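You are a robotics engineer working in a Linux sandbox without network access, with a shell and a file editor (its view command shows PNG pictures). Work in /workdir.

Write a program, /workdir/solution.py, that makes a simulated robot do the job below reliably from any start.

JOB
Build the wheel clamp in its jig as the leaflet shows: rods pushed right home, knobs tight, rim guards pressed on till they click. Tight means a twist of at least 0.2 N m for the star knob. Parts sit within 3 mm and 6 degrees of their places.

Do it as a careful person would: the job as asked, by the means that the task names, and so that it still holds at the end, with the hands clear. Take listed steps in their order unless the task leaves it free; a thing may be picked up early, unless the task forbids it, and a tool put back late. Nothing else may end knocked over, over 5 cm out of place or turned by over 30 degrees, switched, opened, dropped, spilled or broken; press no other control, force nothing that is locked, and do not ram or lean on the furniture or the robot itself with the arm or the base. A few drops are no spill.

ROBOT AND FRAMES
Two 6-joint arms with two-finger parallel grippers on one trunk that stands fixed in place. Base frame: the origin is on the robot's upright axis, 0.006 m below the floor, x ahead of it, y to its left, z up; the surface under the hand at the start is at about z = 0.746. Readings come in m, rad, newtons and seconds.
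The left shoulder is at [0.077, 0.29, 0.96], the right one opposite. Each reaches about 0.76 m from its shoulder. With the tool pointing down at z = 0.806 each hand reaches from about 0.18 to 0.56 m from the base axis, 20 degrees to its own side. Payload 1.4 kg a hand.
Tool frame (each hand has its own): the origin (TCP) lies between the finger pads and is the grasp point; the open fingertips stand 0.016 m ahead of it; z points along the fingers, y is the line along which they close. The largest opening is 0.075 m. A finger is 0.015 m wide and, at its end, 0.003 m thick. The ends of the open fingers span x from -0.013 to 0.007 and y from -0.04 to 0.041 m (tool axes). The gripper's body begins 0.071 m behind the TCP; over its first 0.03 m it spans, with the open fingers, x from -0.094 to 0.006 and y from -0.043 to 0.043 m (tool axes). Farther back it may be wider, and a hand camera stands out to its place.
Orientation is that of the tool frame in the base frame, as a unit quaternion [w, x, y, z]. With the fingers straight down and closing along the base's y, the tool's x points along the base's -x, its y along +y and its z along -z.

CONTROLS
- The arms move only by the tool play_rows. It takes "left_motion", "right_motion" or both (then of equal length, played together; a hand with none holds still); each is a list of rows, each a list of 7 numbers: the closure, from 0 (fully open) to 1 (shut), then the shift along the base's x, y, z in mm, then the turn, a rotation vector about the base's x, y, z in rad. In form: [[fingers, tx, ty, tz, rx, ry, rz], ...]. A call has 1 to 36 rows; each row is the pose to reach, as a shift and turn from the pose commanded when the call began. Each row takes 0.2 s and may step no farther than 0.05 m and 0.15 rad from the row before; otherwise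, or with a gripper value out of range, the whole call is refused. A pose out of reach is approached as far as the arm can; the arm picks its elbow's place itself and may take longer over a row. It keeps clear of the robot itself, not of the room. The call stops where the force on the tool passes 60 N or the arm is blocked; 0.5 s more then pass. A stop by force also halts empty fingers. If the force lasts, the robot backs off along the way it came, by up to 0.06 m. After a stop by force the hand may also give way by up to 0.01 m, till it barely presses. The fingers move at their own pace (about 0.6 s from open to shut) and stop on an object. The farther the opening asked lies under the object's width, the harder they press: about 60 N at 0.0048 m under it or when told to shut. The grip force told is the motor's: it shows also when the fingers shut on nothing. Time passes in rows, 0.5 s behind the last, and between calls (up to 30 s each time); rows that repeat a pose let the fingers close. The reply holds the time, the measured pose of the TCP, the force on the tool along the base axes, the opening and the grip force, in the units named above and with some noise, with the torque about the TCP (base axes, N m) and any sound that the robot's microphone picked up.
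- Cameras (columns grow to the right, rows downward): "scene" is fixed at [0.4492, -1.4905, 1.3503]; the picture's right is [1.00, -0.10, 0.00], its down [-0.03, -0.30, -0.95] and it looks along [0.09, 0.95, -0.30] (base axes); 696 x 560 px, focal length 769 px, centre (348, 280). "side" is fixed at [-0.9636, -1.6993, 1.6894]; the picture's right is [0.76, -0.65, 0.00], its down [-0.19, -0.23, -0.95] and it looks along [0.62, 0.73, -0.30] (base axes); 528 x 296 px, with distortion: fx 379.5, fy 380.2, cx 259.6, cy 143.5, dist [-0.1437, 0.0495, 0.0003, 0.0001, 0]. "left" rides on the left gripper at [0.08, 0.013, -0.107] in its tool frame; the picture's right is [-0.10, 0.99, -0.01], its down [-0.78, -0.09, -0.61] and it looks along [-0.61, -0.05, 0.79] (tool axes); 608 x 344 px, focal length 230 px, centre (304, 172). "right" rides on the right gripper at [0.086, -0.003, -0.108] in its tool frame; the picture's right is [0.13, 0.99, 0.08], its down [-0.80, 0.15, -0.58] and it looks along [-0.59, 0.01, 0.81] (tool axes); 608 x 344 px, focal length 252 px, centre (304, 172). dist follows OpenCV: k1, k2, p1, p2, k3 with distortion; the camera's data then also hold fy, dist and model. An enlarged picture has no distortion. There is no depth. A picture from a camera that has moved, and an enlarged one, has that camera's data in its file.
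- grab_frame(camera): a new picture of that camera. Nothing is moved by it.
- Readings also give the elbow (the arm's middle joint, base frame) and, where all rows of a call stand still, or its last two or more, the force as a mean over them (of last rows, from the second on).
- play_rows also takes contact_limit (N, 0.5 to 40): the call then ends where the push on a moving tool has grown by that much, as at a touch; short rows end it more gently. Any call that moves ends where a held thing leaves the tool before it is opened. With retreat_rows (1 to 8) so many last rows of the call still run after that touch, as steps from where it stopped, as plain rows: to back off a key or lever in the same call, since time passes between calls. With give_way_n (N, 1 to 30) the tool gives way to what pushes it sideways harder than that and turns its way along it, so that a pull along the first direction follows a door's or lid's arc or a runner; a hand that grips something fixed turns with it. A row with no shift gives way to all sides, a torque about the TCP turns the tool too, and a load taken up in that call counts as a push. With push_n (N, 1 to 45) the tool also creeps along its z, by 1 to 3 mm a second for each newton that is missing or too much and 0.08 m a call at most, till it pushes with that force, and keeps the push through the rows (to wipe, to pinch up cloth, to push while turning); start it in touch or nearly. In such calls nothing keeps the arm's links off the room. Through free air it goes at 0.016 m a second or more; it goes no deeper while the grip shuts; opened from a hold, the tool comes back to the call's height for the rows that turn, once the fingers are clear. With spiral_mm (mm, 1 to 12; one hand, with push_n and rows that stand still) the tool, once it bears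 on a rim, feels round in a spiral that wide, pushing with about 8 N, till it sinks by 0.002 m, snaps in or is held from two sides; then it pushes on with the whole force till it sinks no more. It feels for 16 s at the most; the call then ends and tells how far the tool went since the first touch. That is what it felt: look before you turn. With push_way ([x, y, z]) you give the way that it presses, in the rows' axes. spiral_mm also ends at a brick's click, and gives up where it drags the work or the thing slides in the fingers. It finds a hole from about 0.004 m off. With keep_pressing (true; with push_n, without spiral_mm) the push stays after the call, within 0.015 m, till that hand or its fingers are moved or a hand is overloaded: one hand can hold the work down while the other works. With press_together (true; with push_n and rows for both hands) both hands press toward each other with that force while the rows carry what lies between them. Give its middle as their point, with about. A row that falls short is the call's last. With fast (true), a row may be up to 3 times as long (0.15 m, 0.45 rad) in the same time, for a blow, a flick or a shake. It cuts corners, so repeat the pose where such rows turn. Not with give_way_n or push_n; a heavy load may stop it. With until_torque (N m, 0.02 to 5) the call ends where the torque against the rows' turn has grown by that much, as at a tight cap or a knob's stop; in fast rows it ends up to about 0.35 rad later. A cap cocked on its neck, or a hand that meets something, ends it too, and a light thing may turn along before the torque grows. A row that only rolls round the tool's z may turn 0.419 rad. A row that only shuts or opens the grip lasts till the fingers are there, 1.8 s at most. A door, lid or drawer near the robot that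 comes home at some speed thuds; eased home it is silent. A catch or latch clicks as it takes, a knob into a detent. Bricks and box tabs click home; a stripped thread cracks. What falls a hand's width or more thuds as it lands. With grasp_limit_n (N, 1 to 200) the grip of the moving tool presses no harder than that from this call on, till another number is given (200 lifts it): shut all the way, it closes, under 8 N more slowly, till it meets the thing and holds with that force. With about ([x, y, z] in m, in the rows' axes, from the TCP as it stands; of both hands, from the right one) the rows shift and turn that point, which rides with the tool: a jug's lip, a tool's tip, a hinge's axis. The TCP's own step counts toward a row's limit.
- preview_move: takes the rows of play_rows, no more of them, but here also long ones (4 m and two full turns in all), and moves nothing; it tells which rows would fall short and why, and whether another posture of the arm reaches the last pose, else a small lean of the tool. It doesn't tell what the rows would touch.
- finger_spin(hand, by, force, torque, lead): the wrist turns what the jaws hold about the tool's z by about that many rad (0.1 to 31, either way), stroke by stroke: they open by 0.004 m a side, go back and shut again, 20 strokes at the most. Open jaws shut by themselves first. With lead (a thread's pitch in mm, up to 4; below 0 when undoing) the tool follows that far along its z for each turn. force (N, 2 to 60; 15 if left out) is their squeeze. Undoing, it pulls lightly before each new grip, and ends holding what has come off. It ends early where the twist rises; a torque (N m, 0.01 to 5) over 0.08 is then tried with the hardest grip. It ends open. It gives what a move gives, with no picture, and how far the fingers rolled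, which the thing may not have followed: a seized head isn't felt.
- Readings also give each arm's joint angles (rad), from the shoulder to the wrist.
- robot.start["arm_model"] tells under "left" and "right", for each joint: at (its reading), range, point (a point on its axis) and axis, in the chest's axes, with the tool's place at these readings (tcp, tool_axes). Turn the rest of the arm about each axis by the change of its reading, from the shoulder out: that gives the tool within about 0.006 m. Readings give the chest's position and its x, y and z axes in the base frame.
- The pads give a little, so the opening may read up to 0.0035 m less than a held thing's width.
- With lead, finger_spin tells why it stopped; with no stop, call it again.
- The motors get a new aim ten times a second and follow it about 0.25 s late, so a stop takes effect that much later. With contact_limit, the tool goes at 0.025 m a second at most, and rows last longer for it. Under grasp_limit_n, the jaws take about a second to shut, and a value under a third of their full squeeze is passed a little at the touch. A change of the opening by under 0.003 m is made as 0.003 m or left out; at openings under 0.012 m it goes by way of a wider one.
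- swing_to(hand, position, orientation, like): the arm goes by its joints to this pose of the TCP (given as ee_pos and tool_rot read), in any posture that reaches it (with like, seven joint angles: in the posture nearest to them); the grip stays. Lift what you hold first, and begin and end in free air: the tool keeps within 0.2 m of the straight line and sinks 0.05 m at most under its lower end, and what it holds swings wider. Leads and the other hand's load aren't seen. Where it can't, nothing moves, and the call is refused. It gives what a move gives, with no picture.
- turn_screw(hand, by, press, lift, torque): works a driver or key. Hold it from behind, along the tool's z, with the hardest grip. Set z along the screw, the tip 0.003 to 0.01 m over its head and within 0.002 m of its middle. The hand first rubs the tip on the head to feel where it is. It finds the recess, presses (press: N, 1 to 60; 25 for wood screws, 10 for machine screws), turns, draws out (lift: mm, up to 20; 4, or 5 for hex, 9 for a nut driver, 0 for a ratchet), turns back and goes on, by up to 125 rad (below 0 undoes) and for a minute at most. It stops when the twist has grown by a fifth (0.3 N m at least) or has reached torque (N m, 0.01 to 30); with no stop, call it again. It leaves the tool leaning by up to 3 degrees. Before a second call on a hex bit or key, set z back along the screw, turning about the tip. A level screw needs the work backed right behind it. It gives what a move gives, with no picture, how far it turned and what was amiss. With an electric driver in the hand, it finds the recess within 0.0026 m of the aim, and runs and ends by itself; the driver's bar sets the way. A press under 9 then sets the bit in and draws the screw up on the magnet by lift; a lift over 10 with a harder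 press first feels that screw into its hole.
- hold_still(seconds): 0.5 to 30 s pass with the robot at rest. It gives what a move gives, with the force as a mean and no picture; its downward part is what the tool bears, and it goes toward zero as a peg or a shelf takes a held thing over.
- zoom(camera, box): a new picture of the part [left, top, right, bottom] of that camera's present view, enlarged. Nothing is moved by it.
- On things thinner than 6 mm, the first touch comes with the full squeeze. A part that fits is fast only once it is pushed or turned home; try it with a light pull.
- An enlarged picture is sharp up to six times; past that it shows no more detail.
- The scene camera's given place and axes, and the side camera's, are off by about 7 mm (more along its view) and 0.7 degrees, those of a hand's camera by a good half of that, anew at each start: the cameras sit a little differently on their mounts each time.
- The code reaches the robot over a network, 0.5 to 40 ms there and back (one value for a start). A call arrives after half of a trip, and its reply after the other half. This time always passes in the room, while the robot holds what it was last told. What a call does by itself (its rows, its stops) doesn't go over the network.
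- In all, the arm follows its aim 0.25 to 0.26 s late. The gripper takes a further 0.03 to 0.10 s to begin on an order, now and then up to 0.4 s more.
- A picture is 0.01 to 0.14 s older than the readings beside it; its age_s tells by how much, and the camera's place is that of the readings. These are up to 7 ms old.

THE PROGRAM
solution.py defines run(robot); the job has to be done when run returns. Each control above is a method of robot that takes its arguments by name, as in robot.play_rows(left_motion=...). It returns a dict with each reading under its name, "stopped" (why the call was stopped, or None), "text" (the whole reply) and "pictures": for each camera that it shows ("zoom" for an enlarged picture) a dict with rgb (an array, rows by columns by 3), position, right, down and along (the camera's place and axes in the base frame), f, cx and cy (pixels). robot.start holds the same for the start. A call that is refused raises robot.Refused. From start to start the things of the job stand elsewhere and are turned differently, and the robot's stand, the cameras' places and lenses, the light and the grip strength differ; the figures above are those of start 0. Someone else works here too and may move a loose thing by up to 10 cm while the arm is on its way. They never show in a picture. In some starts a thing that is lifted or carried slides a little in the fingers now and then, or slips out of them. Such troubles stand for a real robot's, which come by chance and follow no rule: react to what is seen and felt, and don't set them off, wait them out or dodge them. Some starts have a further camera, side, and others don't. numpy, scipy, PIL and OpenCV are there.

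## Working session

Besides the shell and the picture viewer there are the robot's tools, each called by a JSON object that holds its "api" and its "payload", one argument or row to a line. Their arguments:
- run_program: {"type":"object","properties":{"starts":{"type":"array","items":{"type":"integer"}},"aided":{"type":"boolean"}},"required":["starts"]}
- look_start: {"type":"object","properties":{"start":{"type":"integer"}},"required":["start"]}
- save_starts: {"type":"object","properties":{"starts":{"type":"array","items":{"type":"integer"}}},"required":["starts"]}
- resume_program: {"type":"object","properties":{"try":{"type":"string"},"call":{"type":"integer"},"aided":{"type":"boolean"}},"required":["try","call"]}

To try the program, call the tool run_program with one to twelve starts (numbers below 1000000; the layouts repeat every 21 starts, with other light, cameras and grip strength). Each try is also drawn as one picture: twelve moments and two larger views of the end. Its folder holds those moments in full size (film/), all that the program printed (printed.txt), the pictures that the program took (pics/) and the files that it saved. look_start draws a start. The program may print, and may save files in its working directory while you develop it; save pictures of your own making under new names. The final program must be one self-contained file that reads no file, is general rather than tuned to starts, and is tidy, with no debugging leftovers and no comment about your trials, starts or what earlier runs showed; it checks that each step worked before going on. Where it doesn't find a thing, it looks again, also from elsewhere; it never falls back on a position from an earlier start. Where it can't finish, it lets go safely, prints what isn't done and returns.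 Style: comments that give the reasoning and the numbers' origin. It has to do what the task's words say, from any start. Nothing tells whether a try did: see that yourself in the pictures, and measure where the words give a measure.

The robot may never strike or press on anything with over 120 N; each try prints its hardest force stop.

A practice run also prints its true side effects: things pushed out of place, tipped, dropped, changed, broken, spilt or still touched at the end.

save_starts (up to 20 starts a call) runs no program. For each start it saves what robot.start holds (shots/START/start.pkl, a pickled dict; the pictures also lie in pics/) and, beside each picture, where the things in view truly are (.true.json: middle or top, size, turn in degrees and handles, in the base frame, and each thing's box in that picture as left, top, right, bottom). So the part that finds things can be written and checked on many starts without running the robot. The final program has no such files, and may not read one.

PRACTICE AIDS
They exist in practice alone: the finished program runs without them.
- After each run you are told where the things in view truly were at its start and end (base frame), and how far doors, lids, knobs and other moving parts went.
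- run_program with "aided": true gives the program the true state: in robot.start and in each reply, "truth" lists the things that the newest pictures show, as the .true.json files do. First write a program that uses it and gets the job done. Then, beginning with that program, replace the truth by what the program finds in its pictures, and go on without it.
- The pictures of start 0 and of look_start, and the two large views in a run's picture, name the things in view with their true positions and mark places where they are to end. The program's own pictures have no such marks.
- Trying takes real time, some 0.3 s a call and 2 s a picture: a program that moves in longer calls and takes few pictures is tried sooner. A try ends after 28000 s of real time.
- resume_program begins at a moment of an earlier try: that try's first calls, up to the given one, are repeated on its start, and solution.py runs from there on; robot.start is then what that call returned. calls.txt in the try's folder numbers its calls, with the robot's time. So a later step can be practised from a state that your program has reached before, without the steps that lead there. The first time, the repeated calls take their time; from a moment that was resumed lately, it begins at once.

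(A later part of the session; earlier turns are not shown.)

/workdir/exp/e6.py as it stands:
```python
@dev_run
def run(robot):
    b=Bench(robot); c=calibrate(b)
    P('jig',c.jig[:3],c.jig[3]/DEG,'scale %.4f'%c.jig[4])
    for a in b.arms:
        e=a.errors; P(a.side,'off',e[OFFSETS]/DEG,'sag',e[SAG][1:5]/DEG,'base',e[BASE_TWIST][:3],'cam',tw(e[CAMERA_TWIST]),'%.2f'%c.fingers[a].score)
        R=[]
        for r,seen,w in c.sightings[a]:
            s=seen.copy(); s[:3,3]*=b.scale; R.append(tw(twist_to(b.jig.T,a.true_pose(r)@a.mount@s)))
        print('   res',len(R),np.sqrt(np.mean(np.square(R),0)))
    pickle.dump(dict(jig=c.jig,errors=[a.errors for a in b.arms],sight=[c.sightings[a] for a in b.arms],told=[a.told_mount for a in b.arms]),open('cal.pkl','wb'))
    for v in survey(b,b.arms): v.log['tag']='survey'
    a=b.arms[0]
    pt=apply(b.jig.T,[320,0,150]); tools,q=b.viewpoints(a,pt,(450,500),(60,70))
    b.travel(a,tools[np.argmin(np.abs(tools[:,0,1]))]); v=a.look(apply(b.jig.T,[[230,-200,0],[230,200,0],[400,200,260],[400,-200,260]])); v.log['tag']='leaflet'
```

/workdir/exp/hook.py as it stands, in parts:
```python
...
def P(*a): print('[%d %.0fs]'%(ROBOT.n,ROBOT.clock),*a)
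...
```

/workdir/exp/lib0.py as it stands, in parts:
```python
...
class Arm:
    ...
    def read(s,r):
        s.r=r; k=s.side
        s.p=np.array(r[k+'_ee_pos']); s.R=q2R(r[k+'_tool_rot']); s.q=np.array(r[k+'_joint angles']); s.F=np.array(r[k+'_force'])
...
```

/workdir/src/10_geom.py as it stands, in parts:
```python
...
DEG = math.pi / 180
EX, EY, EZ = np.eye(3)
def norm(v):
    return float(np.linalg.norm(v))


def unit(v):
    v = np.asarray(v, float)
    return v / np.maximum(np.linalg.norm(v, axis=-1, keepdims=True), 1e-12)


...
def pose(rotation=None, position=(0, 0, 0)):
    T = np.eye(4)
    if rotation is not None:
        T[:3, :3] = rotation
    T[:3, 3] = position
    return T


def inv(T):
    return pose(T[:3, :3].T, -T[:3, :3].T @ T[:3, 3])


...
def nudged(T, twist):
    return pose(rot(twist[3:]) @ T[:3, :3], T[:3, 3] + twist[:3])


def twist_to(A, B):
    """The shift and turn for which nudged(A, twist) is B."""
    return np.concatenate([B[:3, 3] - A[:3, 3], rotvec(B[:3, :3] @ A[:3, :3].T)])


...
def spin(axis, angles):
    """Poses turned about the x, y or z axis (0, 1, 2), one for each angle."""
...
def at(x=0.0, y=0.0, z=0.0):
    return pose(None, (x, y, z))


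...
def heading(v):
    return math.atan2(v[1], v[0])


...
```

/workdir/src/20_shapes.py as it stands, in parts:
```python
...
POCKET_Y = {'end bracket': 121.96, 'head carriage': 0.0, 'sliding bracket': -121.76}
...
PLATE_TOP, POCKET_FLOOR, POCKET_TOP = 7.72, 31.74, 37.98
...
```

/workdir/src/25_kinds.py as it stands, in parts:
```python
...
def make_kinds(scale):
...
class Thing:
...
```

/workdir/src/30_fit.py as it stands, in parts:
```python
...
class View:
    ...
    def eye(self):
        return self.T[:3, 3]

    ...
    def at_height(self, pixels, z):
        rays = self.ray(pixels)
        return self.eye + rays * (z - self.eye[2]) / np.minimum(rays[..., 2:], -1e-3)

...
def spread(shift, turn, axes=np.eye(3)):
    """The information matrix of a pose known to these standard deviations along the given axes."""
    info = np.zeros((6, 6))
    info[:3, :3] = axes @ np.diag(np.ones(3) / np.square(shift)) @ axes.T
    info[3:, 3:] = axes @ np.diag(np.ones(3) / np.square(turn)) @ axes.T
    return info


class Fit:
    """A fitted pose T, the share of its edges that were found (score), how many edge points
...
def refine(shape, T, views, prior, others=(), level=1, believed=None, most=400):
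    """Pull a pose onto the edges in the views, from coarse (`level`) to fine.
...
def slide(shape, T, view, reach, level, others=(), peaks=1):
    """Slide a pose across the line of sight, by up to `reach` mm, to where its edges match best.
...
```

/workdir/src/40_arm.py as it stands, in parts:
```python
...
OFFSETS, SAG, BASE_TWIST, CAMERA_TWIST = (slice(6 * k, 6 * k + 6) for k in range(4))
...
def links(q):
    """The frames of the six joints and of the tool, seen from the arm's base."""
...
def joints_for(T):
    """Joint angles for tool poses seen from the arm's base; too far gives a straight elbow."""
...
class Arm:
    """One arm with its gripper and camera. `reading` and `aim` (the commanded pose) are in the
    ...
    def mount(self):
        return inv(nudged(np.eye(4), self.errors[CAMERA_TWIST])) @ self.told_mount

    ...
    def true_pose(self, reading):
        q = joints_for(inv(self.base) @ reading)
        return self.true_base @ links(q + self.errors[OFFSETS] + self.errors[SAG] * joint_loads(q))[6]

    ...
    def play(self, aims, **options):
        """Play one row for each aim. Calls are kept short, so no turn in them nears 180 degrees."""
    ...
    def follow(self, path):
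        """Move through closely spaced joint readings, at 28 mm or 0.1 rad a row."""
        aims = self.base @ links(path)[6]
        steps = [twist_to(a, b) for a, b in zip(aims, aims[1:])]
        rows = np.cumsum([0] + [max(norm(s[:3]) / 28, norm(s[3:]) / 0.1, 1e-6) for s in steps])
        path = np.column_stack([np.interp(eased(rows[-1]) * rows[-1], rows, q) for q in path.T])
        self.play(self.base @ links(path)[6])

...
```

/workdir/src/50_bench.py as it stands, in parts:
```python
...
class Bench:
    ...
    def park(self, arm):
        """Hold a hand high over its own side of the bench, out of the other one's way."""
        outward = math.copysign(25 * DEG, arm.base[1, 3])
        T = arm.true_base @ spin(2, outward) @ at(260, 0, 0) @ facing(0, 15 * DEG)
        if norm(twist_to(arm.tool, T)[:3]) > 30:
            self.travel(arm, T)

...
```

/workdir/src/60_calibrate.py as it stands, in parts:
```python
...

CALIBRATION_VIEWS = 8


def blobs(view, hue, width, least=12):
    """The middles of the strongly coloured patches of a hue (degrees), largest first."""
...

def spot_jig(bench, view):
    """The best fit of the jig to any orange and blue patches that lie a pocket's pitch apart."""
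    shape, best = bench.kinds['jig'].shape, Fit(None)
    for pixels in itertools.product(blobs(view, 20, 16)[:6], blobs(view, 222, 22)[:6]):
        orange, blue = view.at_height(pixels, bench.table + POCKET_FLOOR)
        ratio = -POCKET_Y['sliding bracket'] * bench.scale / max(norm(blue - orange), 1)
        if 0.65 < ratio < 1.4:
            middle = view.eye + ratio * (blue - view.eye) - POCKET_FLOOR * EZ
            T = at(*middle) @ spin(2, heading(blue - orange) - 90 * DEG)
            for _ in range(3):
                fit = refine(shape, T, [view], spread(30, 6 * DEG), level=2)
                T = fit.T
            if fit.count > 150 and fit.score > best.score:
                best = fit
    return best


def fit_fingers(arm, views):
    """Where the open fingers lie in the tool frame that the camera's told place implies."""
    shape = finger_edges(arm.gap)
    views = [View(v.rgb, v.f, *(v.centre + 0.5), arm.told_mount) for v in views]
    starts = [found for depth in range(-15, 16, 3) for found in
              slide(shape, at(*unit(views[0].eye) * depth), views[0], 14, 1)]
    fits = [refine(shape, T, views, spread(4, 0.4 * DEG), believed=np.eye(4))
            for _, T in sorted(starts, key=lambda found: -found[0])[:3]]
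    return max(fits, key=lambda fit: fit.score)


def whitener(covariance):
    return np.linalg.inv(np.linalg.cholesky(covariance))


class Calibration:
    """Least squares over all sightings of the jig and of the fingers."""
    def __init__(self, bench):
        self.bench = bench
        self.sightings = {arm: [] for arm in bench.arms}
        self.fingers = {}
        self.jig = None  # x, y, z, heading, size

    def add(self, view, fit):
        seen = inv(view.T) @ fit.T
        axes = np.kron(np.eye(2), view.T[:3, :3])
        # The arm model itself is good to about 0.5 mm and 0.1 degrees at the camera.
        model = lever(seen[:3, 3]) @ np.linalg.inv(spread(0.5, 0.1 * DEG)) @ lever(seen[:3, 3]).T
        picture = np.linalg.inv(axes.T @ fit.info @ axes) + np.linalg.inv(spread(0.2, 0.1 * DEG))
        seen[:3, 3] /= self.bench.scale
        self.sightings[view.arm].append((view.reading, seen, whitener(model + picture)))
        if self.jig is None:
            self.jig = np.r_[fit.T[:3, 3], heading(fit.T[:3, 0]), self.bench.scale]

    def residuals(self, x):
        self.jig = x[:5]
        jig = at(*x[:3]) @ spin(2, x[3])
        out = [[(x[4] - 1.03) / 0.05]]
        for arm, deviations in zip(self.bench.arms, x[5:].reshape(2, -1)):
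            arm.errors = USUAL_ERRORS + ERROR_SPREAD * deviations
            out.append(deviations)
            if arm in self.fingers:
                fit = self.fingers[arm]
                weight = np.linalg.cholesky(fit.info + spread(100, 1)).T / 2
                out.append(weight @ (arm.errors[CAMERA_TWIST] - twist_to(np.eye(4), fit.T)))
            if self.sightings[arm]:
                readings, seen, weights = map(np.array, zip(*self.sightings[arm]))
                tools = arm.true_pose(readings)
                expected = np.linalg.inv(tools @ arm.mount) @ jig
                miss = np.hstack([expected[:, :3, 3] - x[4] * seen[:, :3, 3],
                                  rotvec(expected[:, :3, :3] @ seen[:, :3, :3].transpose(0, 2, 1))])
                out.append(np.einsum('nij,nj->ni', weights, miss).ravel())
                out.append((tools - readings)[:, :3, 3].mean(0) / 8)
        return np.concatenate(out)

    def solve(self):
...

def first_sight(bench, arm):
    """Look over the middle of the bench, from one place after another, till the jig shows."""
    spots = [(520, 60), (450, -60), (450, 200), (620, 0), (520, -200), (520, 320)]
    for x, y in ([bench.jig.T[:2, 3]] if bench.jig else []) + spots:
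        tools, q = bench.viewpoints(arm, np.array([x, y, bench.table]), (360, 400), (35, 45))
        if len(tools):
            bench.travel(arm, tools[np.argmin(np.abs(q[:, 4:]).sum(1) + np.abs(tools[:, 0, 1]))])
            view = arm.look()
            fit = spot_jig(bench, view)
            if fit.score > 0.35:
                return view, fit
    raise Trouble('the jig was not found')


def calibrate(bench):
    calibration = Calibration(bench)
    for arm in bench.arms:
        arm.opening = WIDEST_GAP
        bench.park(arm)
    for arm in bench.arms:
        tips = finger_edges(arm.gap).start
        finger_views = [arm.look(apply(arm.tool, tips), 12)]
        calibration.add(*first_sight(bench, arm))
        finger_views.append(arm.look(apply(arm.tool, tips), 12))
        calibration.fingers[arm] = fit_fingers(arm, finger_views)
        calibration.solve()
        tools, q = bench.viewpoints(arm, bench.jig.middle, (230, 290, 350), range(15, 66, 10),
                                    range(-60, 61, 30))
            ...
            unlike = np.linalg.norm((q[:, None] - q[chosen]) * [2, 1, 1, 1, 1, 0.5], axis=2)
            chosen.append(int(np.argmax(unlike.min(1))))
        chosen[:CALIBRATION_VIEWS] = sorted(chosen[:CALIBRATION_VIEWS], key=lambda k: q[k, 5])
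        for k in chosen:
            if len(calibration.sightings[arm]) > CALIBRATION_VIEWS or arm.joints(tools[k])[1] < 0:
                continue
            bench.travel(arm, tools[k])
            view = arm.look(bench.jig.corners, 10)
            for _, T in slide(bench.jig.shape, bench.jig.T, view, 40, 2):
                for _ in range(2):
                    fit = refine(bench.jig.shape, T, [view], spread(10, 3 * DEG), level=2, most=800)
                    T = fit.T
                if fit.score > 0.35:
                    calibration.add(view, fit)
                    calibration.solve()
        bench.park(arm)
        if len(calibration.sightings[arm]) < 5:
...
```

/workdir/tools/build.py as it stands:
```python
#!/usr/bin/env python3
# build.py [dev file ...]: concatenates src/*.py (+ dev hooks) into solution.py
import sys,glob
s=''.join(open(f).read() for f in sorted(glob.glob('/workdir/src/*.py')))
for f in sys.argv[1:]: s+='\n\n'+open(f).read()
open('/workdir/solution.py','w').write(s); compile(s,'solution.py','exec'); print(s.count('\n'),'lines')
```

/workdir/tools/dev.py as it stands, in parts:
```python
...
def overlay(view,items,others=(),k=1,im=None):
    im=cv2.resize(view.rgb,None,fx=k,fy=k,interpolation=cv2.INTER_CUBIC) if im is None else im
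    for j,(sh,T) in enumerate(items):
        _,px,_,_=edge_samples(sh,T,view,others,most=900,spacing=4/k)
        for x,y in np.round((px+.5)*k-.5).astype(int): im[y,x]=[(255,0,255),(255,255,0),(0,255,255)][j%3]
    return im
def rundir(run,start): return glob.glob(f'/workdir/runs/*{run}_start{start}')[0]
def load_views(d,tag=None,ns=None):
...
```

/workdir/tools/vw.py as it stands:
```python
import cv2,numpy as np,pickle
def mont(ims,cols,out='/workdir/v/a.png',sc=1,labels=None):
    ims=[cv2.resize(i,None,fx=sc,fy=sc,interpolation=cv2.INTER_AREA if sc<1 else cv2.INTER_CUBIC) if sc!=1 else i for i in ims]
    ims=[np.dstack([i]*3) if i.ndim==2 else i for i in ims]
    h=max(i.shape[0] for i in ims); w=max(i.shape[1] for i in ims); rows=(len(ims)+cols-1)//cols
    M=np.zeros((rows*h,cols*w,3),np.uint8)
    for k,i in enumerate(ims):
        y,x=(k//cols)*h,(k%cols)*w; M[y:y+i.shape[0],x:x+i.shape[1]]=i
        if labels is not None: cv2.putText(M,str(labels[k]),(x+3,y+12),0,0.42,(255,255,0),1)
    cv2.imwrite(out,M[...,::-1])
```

```bash
cd /workdir && cat >> tools/dev.py <<'E'
class _R: start=pickle.load(open('/workdir/shots/0/start.pkl','rb'))
def load_bench(d):
    c=pickle.load(open(d+'/cal.pkl','rb')); b=Bench(_R)
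    for a,e,t in zip(b.arms,c['errors'],c['told']): a.errors=e; a.told_mount=t
    j=c['jig']; b.table,b.scale=j[2],j[4]; b.kinds=make_kinds(b.scale); b.jig=Thing(b.kinds['jig'],at(*j[:3])@spin(2,j[3]))
    b.things=[b.jig,Thing(b.kinds['leaflet'],b.jig.T@at(x=320)),Thing(b.kinds['stand'],np.eye(4))]; b.cal=c
    return b
def tw(t): return np.r_[t[:3],t[3:]/DEG]
E
cat > /tmp/a.py <<'E'
import sys; sys.path.insert(0,'/workdir/tools')
from dev import *
ims=[]
for s in (3,13,18,11):
    d=rundir('011',s); b=load_bench(d); V=load_views(d); print('S',s)
    for a,S in zip(b.arms,b.cal['sight']):
        for k,(r,seen,w) in enumerate(S):
            v=[v for v in V if np.allclose(v.log['reading'],r,atol=1e-9)][0]; v.T=a.true_pose(r)@a.mount
            m=seen.copy(); m[:3,3]*=b.scale; e=tw(twist_to(b.jig.T,v.T@m))
            if norm(e[:3])>2.5:
                f=refine(b.jig.shape,b.jig.T,[v],spread(10,3*DEG),level=1,most=800); f0=refine(b.jig.shape,v.T@m,[v],spread(10,3*DEG),level=0,most=800)
                print(a.side,k,e,'%.2f'%f0.score,'->',tw(twist_to(b.jig.T,f.T)),'%.2f'%f.score)
V=load_views(rundir('011',16)); b=Bench(_R); f=spot_jig(b,V[1]); print(f.T,f.score)
mont([overlay(V[1],[(b.kinds['jig'].shape,f.T)],k=2)[::-1,::-1]],1)
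E
python3 /tmp/a.py
```

```text
S 3
right 0 [-15.12  -0.82  -2.82  -0.23   0.11  -0.13] 0.45 -> [-2.08 -1.79 -2.58 -0.21  0.09  0.04] 0.56
right 2 [ 1.29  1.95  1.63 -0.03 -0.07  0.09] 0.62 -> [ 1.3   1.97  1.61 -0.03 -0.08  0.09] 0.62
right 4 [ 5.83 -2.36 -0.05 -0.07 -0.24 -0.19] 0.64 -> [ 5.83 -2.36 -0.05 -0.07 -0.24 -0.18] 0.64
right 6 [ 4.8   3.22  6.66  1.11 -0.62  0.03] 0.58 -> [ 4.79  3.22  6.66  1.11 -0.62  0.03] 0.58
S 13
right 0 [-0.69 -0.02 -3.01  0.13  0.23  0.09] 0.54 -> [-0.66  0.14 -3.18  0.22  0.29  0.11] 0.54
right 1 [  5.69 -11.44   2.83  -0.95   0.37   0.08] 0.47 -> [-1.63 -0.48 -1.69  0.09  0.2   0.06] 0.67
S 18
right 0 [-11.87 -20.21  14.47  -2.12  -2.35  -3.7 ] 0.40 -> [ 3.04  0.33 -0.04 -0.12 -0.1  -0.01] 0.55
right 2 [-6.09 -0.18  1.24 -0.04 -2.49 -2.66] 0.49 -> [-0.56  0.77  0.98 -0.17  0.21  0.42] 0.69
S 11
right 1 [ 0.25 -2.79  0.82 -0.18  0.12  0.2 ] 0.63 -> [ 0.25 -2.8   0.82 -0.18  0.11  0.2 ] 0.64
right 4 [ 3.45  2.39  0.37  0.2  -0.17 -0.05] 0.55 -> [ 3.44  2.38  0.37  0.2  -0.16 -0.05] 0.55
left 3 [-0.52  0.54 -2.55 -0.07  0.11  0.03] 0.57 -> [-0.51  0.5  -2.61 -0.08  0.13  0.01] 0.57
left 4 [-0.75 -0.14 -2.74 -0.08  0.19 -0.26] 0.61 -> [-0.76 -0.13 -2.73 -0.07  0.19 -0.25] 0.61
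left 7 [-1.35  7.57  2.91  0.42 -0.42  0.48] 0.53 -> [ 0.19 -1.64 -0.71 -0.32  0.18 -0.47] 0.68Traceback (most recent call last):
  File "/tmp/a.py", line 13, in <module>
    V=load_views(rundir('011',16)); b=Bench(_R); f=spot_jig(b,V[1]); print(f.T,f.score)
                                            ^^
NameError: name '_R' is not defined
```

View /workdir/v/a.png

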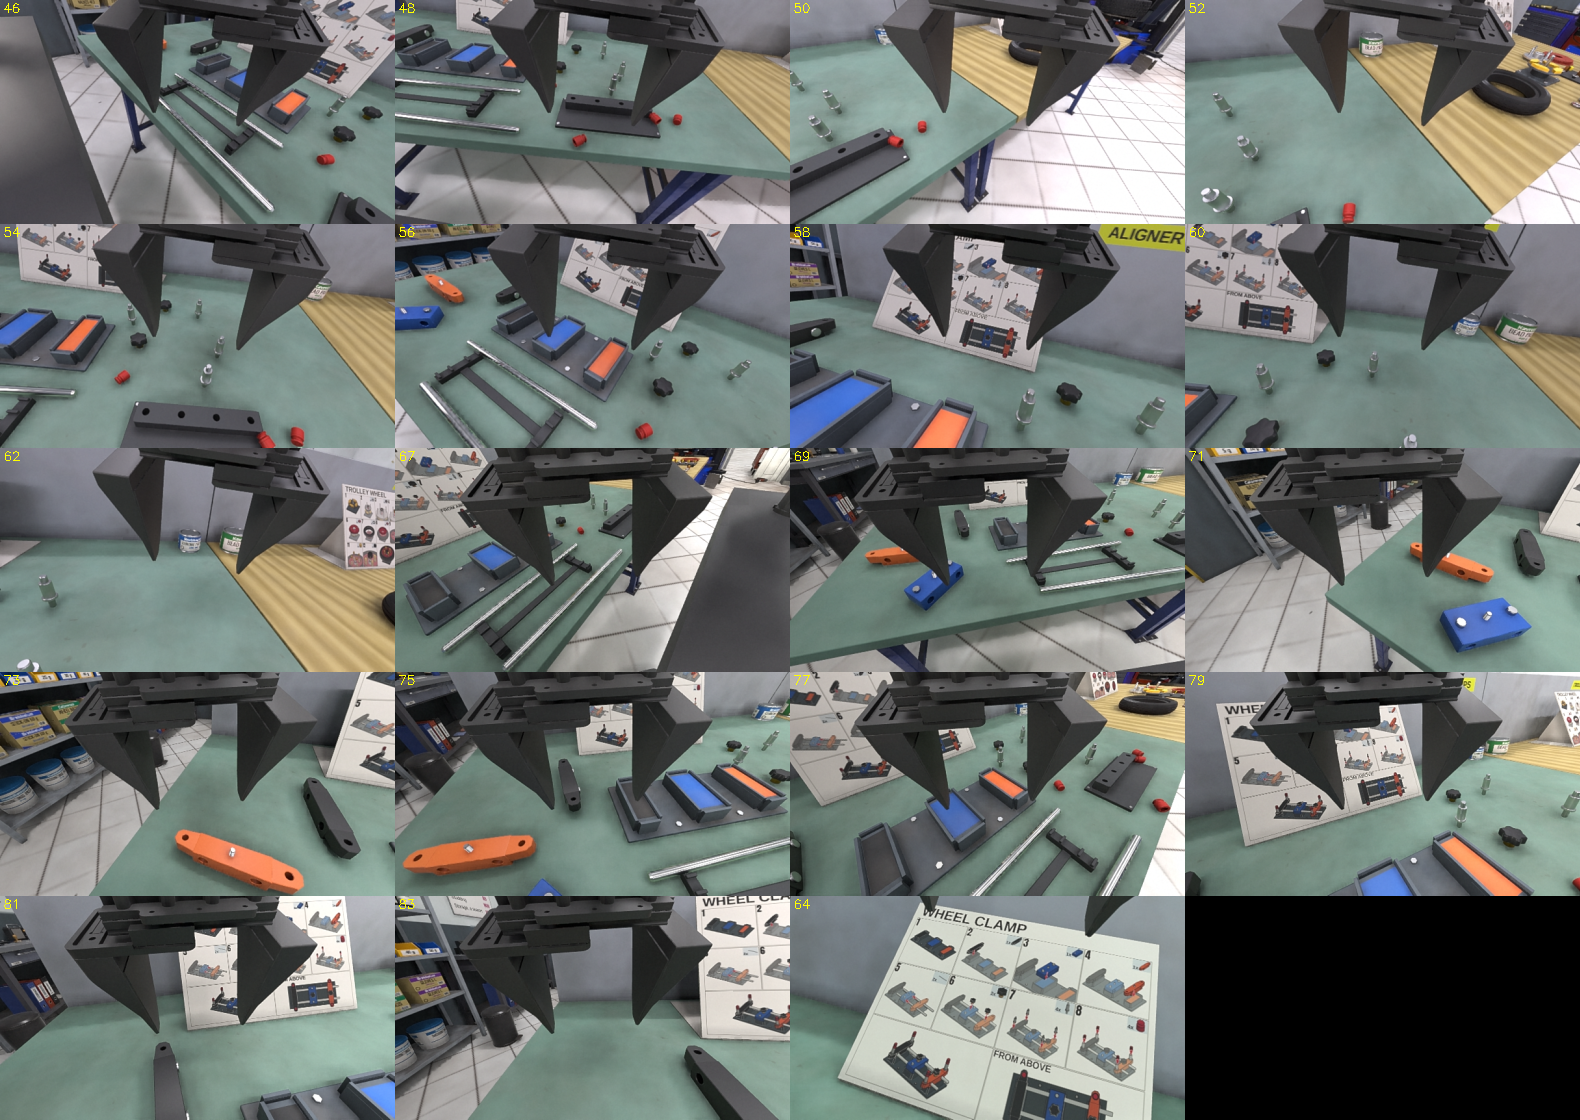

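```bash
cd /workdir && rm v/a.png; sed -i 's/_R\b/ROB/g' tools/dev.py; cat > /tmp/a.py <<'E'
import sys; sys.path.insert(0,'/workdir/tools')
from dev import *
import json
d=rundir('011',3); b=load_bench(d); V=load_views(d); a=b.arms[0]
for r,_,_ in b.cal['sight'][0]: print(joints_for(inv(a.base)@r))
print([ (f[-13:-5],json.load(open(f)).get('age_s')) for f in sorted(glob.glob(d+'/pics/0[0-3]*zoom.json'))])
V=load_views(rundir('011',16)); b=Bench(ROB); f=spot_jig(b,V[1]); print(f.T,f.score)
mont([overlay(V[1],[(b.kinds['jig'].shape,f.T)],k=2)[::-1,::-1]],1,sc=.7)
E
python3 /tmp/a.py; head -26 runs/011_start3/calls.txt | tr '\n' ';'
```

```text
[ 0.5   0.63  1.14  0.88 -0.01 -0.01]
[ 0.34  0.61  1.15  1.1  -0.52 -1.88]
[ 0.71 -0.03  2.44 -0.14  0.01 -1.22]
[ 0.92  0.41  1.48  0.78  0.3  -0.86]
[ 0.66  1.06  0.38  1.37 -0.06 -0.09]
[ 0.16  0.57  1.47  0.74 -0.8   0.18]
[1.19 1.22 0.34 1.5  0.81 0.32]
[ 0.56  0.12  1.97  0.34 -0.1   1.3 ]
[1.13 0.41 1.73 0.52 0.77 1.69]
[('004_zoom', 0.104), ('015_zoom', 0.092), ('018_zoom', 0.076), ('020_zoom', 0.076), ('023_zoom', 0.097), ('025_zoom', 0.092), ('028_zoom', 0.102), ('031_zoom', 0.085), ('034_zoom', 0.1), ('036_zoom', 0.082), ('039_zoom', 0.081)]
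[[  -0.09    0.93    0.36  975.55]
 [  -1.     -0.09   -0.02 -200.29]
 [   0.01   -0.36    0.93  746.51]
 [   0.      0.      0.      1.  ]] 0.5510850669426238
1 2.2 s play_rows;2 5.4 s play_rows;3 5.4 s zoom;4 10.2 s play_rows;5 10.2 s grab_frame;6 12.4 s play_rows;7 12.5 s grab_frame;8 15.1 s play_rows;9 15.1 s grab_frame;10 17.9 s play_rows;11 17.9 s grab_frame;12 18.1 s zoom;13 23.0 s play_rows;14 23.0 s zoom;15 25.8 s play_rows;16 25.9 s zoom;17 28.2 s play_rows;18 28.2 s zoom;19 31.7 s play_rows;20 31.7 s zoom;21 35.0 s play_rows;22 35.0 s zoom;23 40.9 s play_rows;24 40.9 s zoom;25 46.1 s play_rows;26 46.1 s zoom;
```

View /workdir/v/a.png

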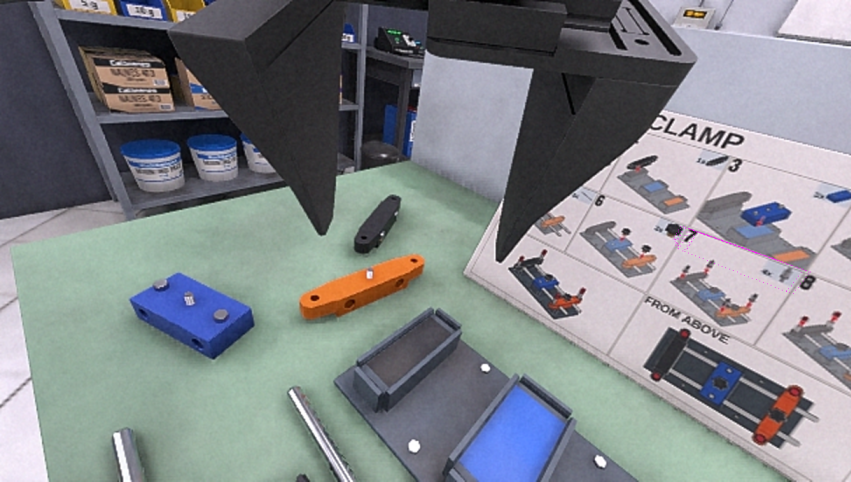

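```bash
cd /workdir && python3 - <<'E'
s=open('src/60_calibrate.py').read()
a=s.index('def spot_jig'); b=s.index('def fit_fingers')
s=s[:a]+'''def fit_jig(shape, T, view):
    """Fit the jig from a rough pose. Its many parallel edges offer false fits, so several
    distances and headings are tried."""
    sight = unit(T[:3, 3] - view.eye)
    starts = [found for depth in (-24, -12, 0, 12, 24) for turn in (-3, 0, 3) for found in
              slide(shape, nudged(T, np.r_[depth * sight, turn * DEG * EZ]), view, 40, 2)]
    best = Fit(T)
    for _, start in sorted(starts, key=lambda found: -found[0])[:4]:
        for _ in range(2):
            fit = refine(shape, start, [view], spread(15, 3 * DEG), level=2, most=800)
            start = fit.T
        miss = twist_to(T, fit.T)
        if fit.count > 150 and norm(miss[:3]) < 70 and norm(miss[3:]) < 14 * DEG and fit.score > best.score:
            best = fit
    return best


def spot_jig(bench, view):
    """The best fit of the jig to any orange and blue patches that lie a pocket's pitch apart."""
    fits = [Fit(None)]
    for pixels in itertools.product(blobs(view, 20, 16)[:8], blobs(view, 222, 22)[:8]):
        orange, blue = view.at_height(pixels, bench.table + POCKET_FLOOR)
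        ratio = -POCKET_Y['sliding bracket'] * bench.scale / max(norm(blue - orange), 1)
        if 0.75 < ratio < 1.3 and norm(blue - view.eye) < 650:
            middle = view.eye + ratio * (blue - view.eye) - POCKET_FLOOR * EZ
            T = at(*middle) @ spin(2, heading(blue - orange) - 90 * DEG)
            fits.append(fit_jig(bench.kinds['jig'].shape, T, view))
    return max(fits, key=lambda fit: fit.score)


'''+s[b:]
s=s.replace('''        self.sightings = {arm: [] for arm in bench.arms}''','''        self.sightings = {arm: {} for arm in bench.arms}''')
s=s.replace("self.sightings[view.arm].append((view.reading, seen, whitener(model + picture)))","self.sightings[view.arm][view] = view.reading, seen, whitener(model + picture), fit.score")
s=s.replace("readings, seen, weights = map(np.array, zip(*self.sightings[arm]))","readings, seen, weights, _ = map(np.array, zip(*self.sightings[arm].values()))")
s=s.replace('''

def first_sight''','''
    def revise(self, arm):
        """Fit the earlier pictures again, now that their cameras' places are better known."""
        for view, (reading, _, _, score) in list(self.sightings[arm].items()):
            view.T = arm.true_pose(reading) @ arm.mount
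            fit = refine(self.bench.jig.shape, self.bench.jig.T, [view], spread(15, 3 * DEG), most=800)
            if fit.score > score:
                self.add(view, fit)
            view.cache.clear()
        self.solve()


def first_sight''')
s=s.replace("np.abs(q[:, 4:]).sum(1) + np.abs(tools[:, 0, 1]))])","np.abs(q[:, 4:]).sum(1) + 4 * np.abs(tools[:, 0, 1]))])").replace("(360, 400), (35, 45))","(340, 380), (30, 40, 50))")
s=s.replace("            if fit.score > 0.35:\n                return view, fit","            if fit.score > JIG_SCORE:\n                return view, fit")
a=s.index("            for _, T in slide(bench.jig.shape"); b=s.index("        bench.park(arm)\n        if len")
s=s[:a]+'''            fit = fit_jig(bench.jig.shape, bench.jig.T, view)
            if fit.score > JIG_SCORE:
                calibration.add(view, fit)
                calibration.solve()
        calibration.revise(arm)
'''+s[b:]
s=s.replace("CALIBRATION_VIEWS = 8\n","CALIBRATION_VIEWS = 8\nJIG_SCORE = 0.4  # a true fit finds 0.5 to 0.75 of the jig's edges\n")
open('src/60_calibrate.py','w').write(s)
s=open('src/40_arm.py').read()
s=s.replace("        self.play(self.base @ links(path)[6])","        self.play(self.base @ links(np.vstack([path, path[-1:]]))[6])")
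open('src/40_arm.py','w').write(s)
E
cat > /tmp/a.py <<'E'
import sys; sys.path.insert(0,'/workdir/tools')
from dev import *
for s in (1,2,3,4,6,8,11,13,18):
    d=rundir('011',s); b=load_bench(d); V=load_views(d); c=Calibration(b); c.jig=b.cal['jig']
    f=spot_jig(Bench(ROB),V[1]); print('S',s,'first %.2f'%f.score,end=' ')
    for a,S in zip(b.arms,b.cal['sight']):
        c.fingers[a]=Fit(nudged(np.eye(4),a.errors[CAMERA_TWIST]),info=spread(0.3,0.3*DEG))
        for k,(r,seen,w) in enumerate(S):
            v=[v for v in V if np.allclose(v.log['reading'],r,atol=1e-9)][0]; v.T=a.true_pose(r)@a.mount; v.arm=a; v.reading=r
            c.sightings[a][v]=(r,seen,w,0)
    for _ in range(2):
        for a in b.arms: c.revise(a)
    print('scale %.4f'%b.scale)
    for a in b.arms:
        R=[]
        for r,seen,w,_ in c.sightings[a].values():
            m=seen.copy(); m[:3,3]*=b.scale; R.append(tw(twist_to(b.jig.T,a.true_pose(r)@a.mount@m)))
        print('   res',np.sqrt(np.mean(np.square(R),0)),'max',np.abs(R).max(0)[:3],'sag',a.errors[SAG][1:5]/DEG)
    pickle.dump(dict(jig=c.jig,errors=[a.errors for a in b.arms],sight=[[x[:3] for x in c.sightings[a].values()] for a in b.arms],told=[a.told_mount for a in b.arms]),open(d+'/cal.pkl','wb'))
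E
time python3 /tmp/a.py
```

```text
S 1 first 0.52 scale 1.0741
   res [0.44 0.53 0.59 0.09 0.1  0.14] max [0.69 0.71 0.88] sag [0.04 0.05 0.44 0.19]
   res [0.35 0.97 0.44 0.11 0.18 0.21] max [0.71 1.75 0.95] sag [ 0.02  0.03  0.33 -0.25]
S 2 first 0.55 scale 1.0001
   res [0.82 0.78 0.38 0.06 0.18 0.15] max [1.3  1.14 0.72] sag [0.04 0.03 0.15 0.22]
   res [0.64 0.81 0.26 0.12 0.23 0.11] max [1.32 1.65 0.5 ] sag [0.02 0.03 0.49 0.52]
S 3 first 0.34 scale 1.0427
   res [2.65 1.86 2.26 0.38 0.25 0.1 ] max [4.93 3.54 5.82] sag [ 0.09 -0.03  0.39  0.06]
   res [0.72 0.95 0.35 0.16 0.2  0.14] max [1.26 2.19 0.59] sag [0.02 0.03 0.28 0.68]
S 4 first 0.56 scale 1.0459
   res [0.59 0.68 0.62 0.09 0.28 0.11] max [1.1  1.14 1.01] sag [0.03 0.02 0.39 0.37]
   res [0.92 2.22 1.38 0.49 0.14 0.33] max [2.29 4.62 3.53] sag [ 0.1   0.01  0.55 -0.45]
S 6 first 0.49 scale 1.0111
   res [0.57 0.95 0.66 0.07 0.16 0.16] max [1.05 1.58 1.27] sag [0.05 0.04 0.34 0.3 ]
   res [3.06 2.19 1.89 0.19 0.26 0.2 ] max [4.96 3.68 3.79] sag [0.   0.03 0.11 0.57]
S 8 first 0.55 scale 1.0318
   res [1.67 1.61 0.79 0.16 0.41 0.39] max [3.59 3.44 1.34] sag [0.06 0.01 0.31 0.69]
   res [0.52 0.46 0.62 0.1  0.19 0.19] max [0.84 0.81 1.27] sag [ 0.05  0.02  0.6  -0.05]
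S 11 first 0.47 scale 1.0219
   res [1.32 1.27 0.51 0.13 0.22 0.15] max [3.4  2.61 0.89] sag [0.04 0.03 0.56 0.57]
   res [0.69 0.9  0.95 0.16 0.27 0.16] max [1.2  1.73 1.51] sag [0.01 0.01 0.26 0.31]
S 13 first 0.13 scale 1.0016
   res [0.24 0.42 0.86 0.09 0.15 0.1 ] max [0.42 1.01 2.31] sag [0.05 0.04 0.43 0.55]
   res [0.28 0.31 0.49 0.07 0.27 0.13] max [0.51 0.59 0.93] sag [0.05 0.03 0.64 0.39]
S 18 first 0.27 scale 1.0329
   res [0.66 0.99 0.77 0.1  0.11 0.15] max [1.48 1.92 1.21] sag [0.04 0.03 0.4  0.69]
   res [0.63 0.77 0.65 0.19 0.21 0.13] max [1.31 1.48 1.37] sag [0.05 0.01 0.74 0.16]
real	0m19.511s
user	0m26.804s
sys	0m0.236s
```

```bash
cd /workdir && cat > /tmp/a.py <<'E'
import sys; sys.path.insert(0,'/workdir/tools')
from dev import *
for s,k in ((3,0),(4,1),(6,1),(8,0),(11,0)):
    d=rundir('011',s); b=load_bench(d); a=b.arms[k]
    out=[]
    for drop in range(9):
        b=load_bench(d); a=b.arms[k]; c=Calibration(b); c.jig=b.cal['jig']
        for aa,S in zip(b.arms,b.cal['sight']):
            c.fingers[aa]=Fit(nudged(np.eye(4),aa.errors[CAMERA_TWIST]),info=spread(0.3,0.3*DEG))
            for j,x in enumerate(S):
                if joints_for(inv(aa.base)@x[0])[2]>0.6: c.sightings[aa][j]=(*x,0)
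        c.solve(); break
    print('S',s,a.side)
    for r,seen,w in b.cal['sight'][k]:
        m=seen.copy(); m[:3,3]*=b.scale; print('  ',joints_for(inv(a.base)@r),tw(twist_to(b.jig.T,a.true_pose(r)@a.mount@m)))
E
time python3 /tmp/a.py
```

```text
S 3 right
   [ 0.5   0.63  1.14  0.88 -0.01 -0.01] [-0.31 -0.34 -0.77 -0.06  0.01  0.04]
   [ 0.34  0.61  1.15  1.1  -0.52 -1.88] [ 0.61 -0.99  0.78  0.    0.3   0.22]
   [ 0.71 -0.03  2.44 -0.14  0.01 -1.22] [-0.53  0.38  0.1  -0.05  0.    0.  ]
   [ 0.92  0.41  1.48  0.78  0.3  -0.86] [-0.5   0.18 -0.03 -0.03  0.03  0.13]
   [ 0.66  1.06  0.38  1.37 -0.06 -0.09] [10.48  1.3   4.11  0.18 -0.39 -0.16]
   [ 0.16  0.57  1.47  0.74 -0.8   0.18] [-0.33  0.36 -0.05 -0.09 -0.03 -0.06]
   [1.19 1.22 0.34 1.5  0.81 0.32] [ 7.95  8.52 10.33  1.49 -0.5   0.07]
   [ 0.56  0.12  1.97  0.34 -0.1   1.3 ] [ 0.41 -0.28 -0.54  0.11  0.03 -0.1 ]
   [1.13 0.41 1.73 0.52 0.77 1.69] [-0.07  0.15  0.16  0.13  0.14 -0.02]
S 4 left
   [-0.56  0.6   1.07  1.15 -0.01 -0.04] [-0.4  -0.46 -1.32  0.16 -0.51 -0.1 ]
   [-0.42  0.38  1.43  0.92  0.18 -1.43] [ 0.28  0.16 -0.31  0.04 -0.2   0.08]
   [-0.85  1.04  0.58  1.38 -0.48 -0.63] [ 1.59 -7.87  3.56 -0.03 -0.11 -0.9 ]
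   [-1.12  0.4   1.84  0.58 -0.78 -0.58] [-0.16 -0.41  0.42 -0.13  0.17 -0.1 ]
   [-0.57 -0.17  2.51 -0.07  0.   -0.04] [ 0.36  0.4  -0.89  0.01 -0.01  0.19]
   [-0.47  1.06  0.59  1.3   0.31  1.07] [ 3.21 -5.77  4.29 -1.68 -0.35 -0.78]
   [-0.02  0.17  2.18  0.24  0.78  1.52] [-0.39  1.16  0.79  0.17  0.03 -0.01]
   [0.03 0.77 1.15 1.18 0.86 1.62] [0.46 0.19 0.42 0.01 0.12 0.07]
   [-0.56  0.31  1.54  0.86  0.04  1.74] [-0.07 -0.39  0.2  -0.07  0.06 -0.19]
S 6 left
   [-0.34  0.84  0.69  1.29 -0.02 -0.08] [-2.05 -3.46  1.54  0.03 -0.6  -0.3 ]
   [-0.49  0.09  2.29  0.06 -0.27 -1.55] [-2.04  2.3  -0.86 -0.15  0.23  0.09]
   [ 0.09  0.47  1.7   0.56  0.66 -0.53] [ 1.06  1.61 -3.36 -0.47  0.16  0.14]
   [-0.85  1.02  0.74  1.37 -0.84 -0.19] [ 2.36 -1.73 -0.22 -0.    0.23 -0.05]
   [-0.35  0.96  0.86  0.97 -0.04 -0.11] [-4.74 -2.63  0.73 -0.14 -0.06 -0.4 ]
   [-0.54  0.28  1.87  0.48 -0.27  0.98] [ 4.7   2.58  0.05  0.03 -0.27  0.1 ]
   [0.16 0.95 0.82 1.37 0.81 1.39] [-2.76  0.04  0.64  0.03  0.04 -0.21]
   [-0.06  0.21  2.18  0.13  0.45  1.69] [0.02 0.31 2.34 0.07 0.02 0.08]
   [-0.61  0.78  1.14  0.99 -0.63 -1.76] [ 3.57 -2.12 -3.97 -0.25  0.16 -0.08]
S 8 right
   [0.71 0.82 0.7  1.31 0.05 0.18] [ 1.67  0.22  0.2  -0.11 -0.24  0.24]
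   [ 0.83  0.61  1.32  0.76 -0.02 -1.71] [-0.59 -0.64  0.3  -0.14  0.46  0.18]
   [ 0.29  1.02  0.7   1.32 -0.85 -1.49] [ 3.65  3.45  1.36  0.08 -1.01 -1.13]
   [ 0.32  0.48  1.7   0.48 -0.84 -0.37] [-1.41 -0.28 -0.83 -0.08  0.24  0.07]
   [ 0.84  0.05  2.3  -0.08  0.    0.05] [ 0.02  0.85  0.93  0.2  -0.08 -0.09]
   [1.24 0.38 1.87 0.27 0.68 1.47] [-0.99  1.04  0.01  0.09  0.04  0.08]
   [ 0.73  0.68  1.16  0.82 -0.06  1.73] [-0.79 -1.45 -1.24 -0.1   0.03 -0.1 ]
   [ 0.46  0.18  2.19  0.01 -0.55 -1.81] [ 2.28 -2.43 -0.43 -0.36  0.23  0.09]
   [ 1.2   0.6   1.35  0.78  0.56 -0.35] [-0.57 -0.96 -0.69 -0.11  0.25  0.03]
S 11 right
   [0.71 0.9  0.55 1.37 0.05 0.18] [ 0.35  1.63  1.21 -0.02 -0.49  0.32]
   [ 0.02  0.58  1.41  0.88 -0.68 -1.91] [ 0.49 -2.    0.8  -0.22  0.18  0.21]
   [ 0.28 -0.01  2.47 -0.17 -0.32 -1.59] [-0.75  0.9   0.03 -0.09 -0.02  0.06]
   [ 0.73  0.43  1.55  0.72  0.33 -0.88] [-0.3   0.01 -0.45 -0.08 -0.42  0.04]
   [ 0.46  1.15  0.5   1.14 -0.04 -0.12] [ 5.63  3.9   2.05  0.21 -0.31 -0.05]
   [0.9  0.84 0.98 1.12 0.66 0.62] [ 0.35 -0.45 -0.41  0.06 -0.04  0.02]
   [ 0.68  0.04  2.42 -0.19  0.34  0.9 ] [ 0.26 -0.31  0.03  0.07 -0.04 -0.11]
   [ 0.31  0.45  1.7   0.42 -0.15  1.26] [-0.57  0.41 -0.12 -0.09  0.11 -0.12]
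   [0.96 0.49 1.72 0.55 0.79 1.73] [ 0.    0.15 -0.12  0.    0.07 -0.06]
real	0m2.932s
user	0m4.627s
sys	0m0.052s
```

```bash
cd /workdir && python3 - <<'E'
s=open('src/40_arm.py').read()
s=s.replace('''        rows = np.cumsum([0] + [max(norm(s[:3]) / 28, norm(s[3:]) / 0.1, 1e-6) for s in steps])''','''        rows = np.cumsum([0] + [max(norm(s[:3]) / 28, norm(s[3:]) / 0.1, joint / 0.1, 1e-6)
                                for s, joint in zip(steps, np.abs(np.diff(path, axis=0)).max(1))])''')
open('src/40_arm.py','w').write(s)
s=open('exp/e6.py').read()
s=s.replace("for r,seen,w in c.sightings[a]:","for r,seen,w,_ in c.sightings[a].values():").replace("sight=[c.sightings[a] for a in b.arms]","sight=[[x[:3] for x in c.sightings[a].values()] for a in b.arms]").replace("(450,500),(60,70)","(450,500,560,620),(60,70,78)")
s='''_f=Arm.follow
def follow(s,path):
    _f(s,path); r0=s.reading; qa=np.array(ROBOT.last[s.side+'_joint angles'])[[1,3,4]]; s.play([s.aim])
    P(s.side,'q',path[-1],'ik-q',(joints_for(inv(s.base)@r0)[1:4]-qa)/DEG,'lag',tw(twist_to(s.aim,r0))[:3],'creep',tw(twist_to(r0,s.reading))[:3])
Arm.follow=follow
'''+s
open('exp/e6.py','w').write(s)
E
python3 tools/build.py exp/hook.py exp/e6.py
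```

```text
1247 lines
```

{"api": "run_program", "payload": {
  "starts": [6,16],
  "aided": true
}}

```text
start 6: the program ran to its end; ended at 195 s after 134 calls; force stops 0; side effects: none; picture: runs/012_start6/film.png
truly, at the start (base frame, m): end bracket middle [0.54, 0.393, 0.756], turned -16.0 degrees; head carriage middle [0.416, 0.374, 0.762], turned -170.0 degrees; sliding bracket middle [0.73, 0.433, 0.762], turned -16.0 degrees; guide rod middle [0.387, 0.071, 0.747], turned -179.0 degrees; guide rod middle [0.514, 0.073, 0.747], turned 180.0 degrees; clamp claw middle [0.713, -0.314, 0.772], turned -150.0 degrees; clamp claw middle [0.441, -0.183, 0.779], turned 71.0 degrees; clamp claw middle [0.772, -0.239, 0.772], turned 0.0 degrees; clamp claw middle [0.55, -0.311, 0.772], turned -13.0 degrees; star knob middle [0.755, -0.068, 0.755], turned 93.0 degrees; star knob middle [0.637, -0.154, 0.755], turned -152.0 degrees; rim guard middle [0.382, -0.226, 0.749], turned -109.0 degrees; rim guard middle [0.428, -0.308, 0.757], turned -65.0 degrees; rim guard middle [0.394, -0.28, 0.749], turned -104.0 degrees; rim guard middle [0.43, -0.474, 0.749], turned 134.0 degrees
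truly, at the end (base frame, m): end bracket middle [0.54, 0.393, 0.756], turned -16.0 degrees; head carriage middle [0.416, 0.374, 0.762], turned -170.0 degrees; sliding bracket middle [0.73, 0.433, 0.762], turned -16.0 degrees; guide rod middle [0.387, 0.071, 0.747], turned -179.0 degrees; guide rod middle [0.514, 0.073, 0.747], turned 180.0 degrees; clamp claw middle [0.713, -0.314, 0.772], turned -150.0 degrees; clamp claw middle [0.441, -0.183, 0.779], turned 71.0 degrees; clamp claw middle [0.772, -0.239, 0.772], turned 0.0 degrees; clamp claw middle [0.55, -0.311, 0.772], turned -13.0 degrees; star knob middle [0.755, -0.068, 0.755], turned 93.0 degrees; star knob middle [0.637, -0.154, 0.755], turned -152.0 degrees; rim guard middle [0.382, -0.226, 0.749], turned -109.0 degrees; rim guard middle [0.428, -0.308, 0.757], turned -65.0 degrees; rim guard middle [0.394, -0.28, 0.749], turned -104.0 degrees; rim guard middle [0.43, -0.474, 0.749], turned 134.0 degrees

start 16: the program ran to its end; ended at 207 s after 133 calls; force stops 0; side effects: none; picture: runs/012_start16/film.png
truly, at the start (base frame, m): end bracket middle [0.69, 0.275, 0.745], turned 115.0 degrees; head carriage middle [0.402, 0.263, 0.752], turned 16.0 degrees; sliding bracket middle [0.569, 0.173, 0.752], turned 78.0 degrees; guide rod middle [0.3, 0.027, 0.737], turned 173.0 degrees; guide rod middle [0.403, -0.033, 0.737], turned 172.0 degrees; clamp claw middle [0.488, -0.415, 0.761], turned -168.0 degrees; clamp claw middle [0.539, -0.499, 0.761], turned 163.0 degrees; clamp claw middle [0.357, -0.265, 0.761], turned 153.0 degrees; clamp claw middle [0.33, -0.219, 0.761], turned -89.0 degrees; star knob middle [0.758, -0.387, 0.745], turned -74.0 degrees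; star knob middle [0.472, -0.457, 0.745], turned -20.0 degrees; rim guard middle [0.289, -0.288, 0.739], turned -136.0 degrees; rim guard middle [0.322, -0.394, 0.747], turned -75.0 degrees; rim guard middle [0.323, -0.346, 0.749], turned -86.0 degrees; rim guard middle [0.279, -0.588, 0.739], turned 175.0 degrees
truly, at the end (base frame, m): end bracket middle [0.69, 0.275, 0.745], turned 115.0 degrees; head carriage middle [0.402, 0.263, 0.752], turned 16.0 degrees; sliding bracket middle [0.569, 0.173, 0.752], turned 78.0 degrees; guide rod middle [0.3, 0.027, 0.737], turned 173.0 degrees; guide rod middle [0.403, -0.033, 0.737], turned 172.0 degrees; clamp claw middle [0.488, -0.415, 0.761], turned -168.0 degrees; clamp claw middle [0.539, -0.499, 0.761], turned 163.0 degrees; clamp claw middle [0.357, -0.265, 0.761], turned 153.0 degrees; clamp claw middle [0.33, -0.219, 0.761], turned -89.0 degrees; star knob middle [0.758, -0.387, 0.745], turned -74.0 degrees; star knob middle [0.472, -0.457, 0.745], turned -20.0 degrees; rim guard middle [0.289, -0.288, 0.739], turned -136.0 degrees; rim guard middle [0.322, -0.394, 0.747], turned -75.0 degrees; rim guard middle [0.323, -0.346, 0.749], turned -86.0 degrees; rim guard middle [0.279, -0.588, 0.739], turned 175.0 degrees; leaflet middle [0.791, -0.105, 0.863], turned -92.0 degrees
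```

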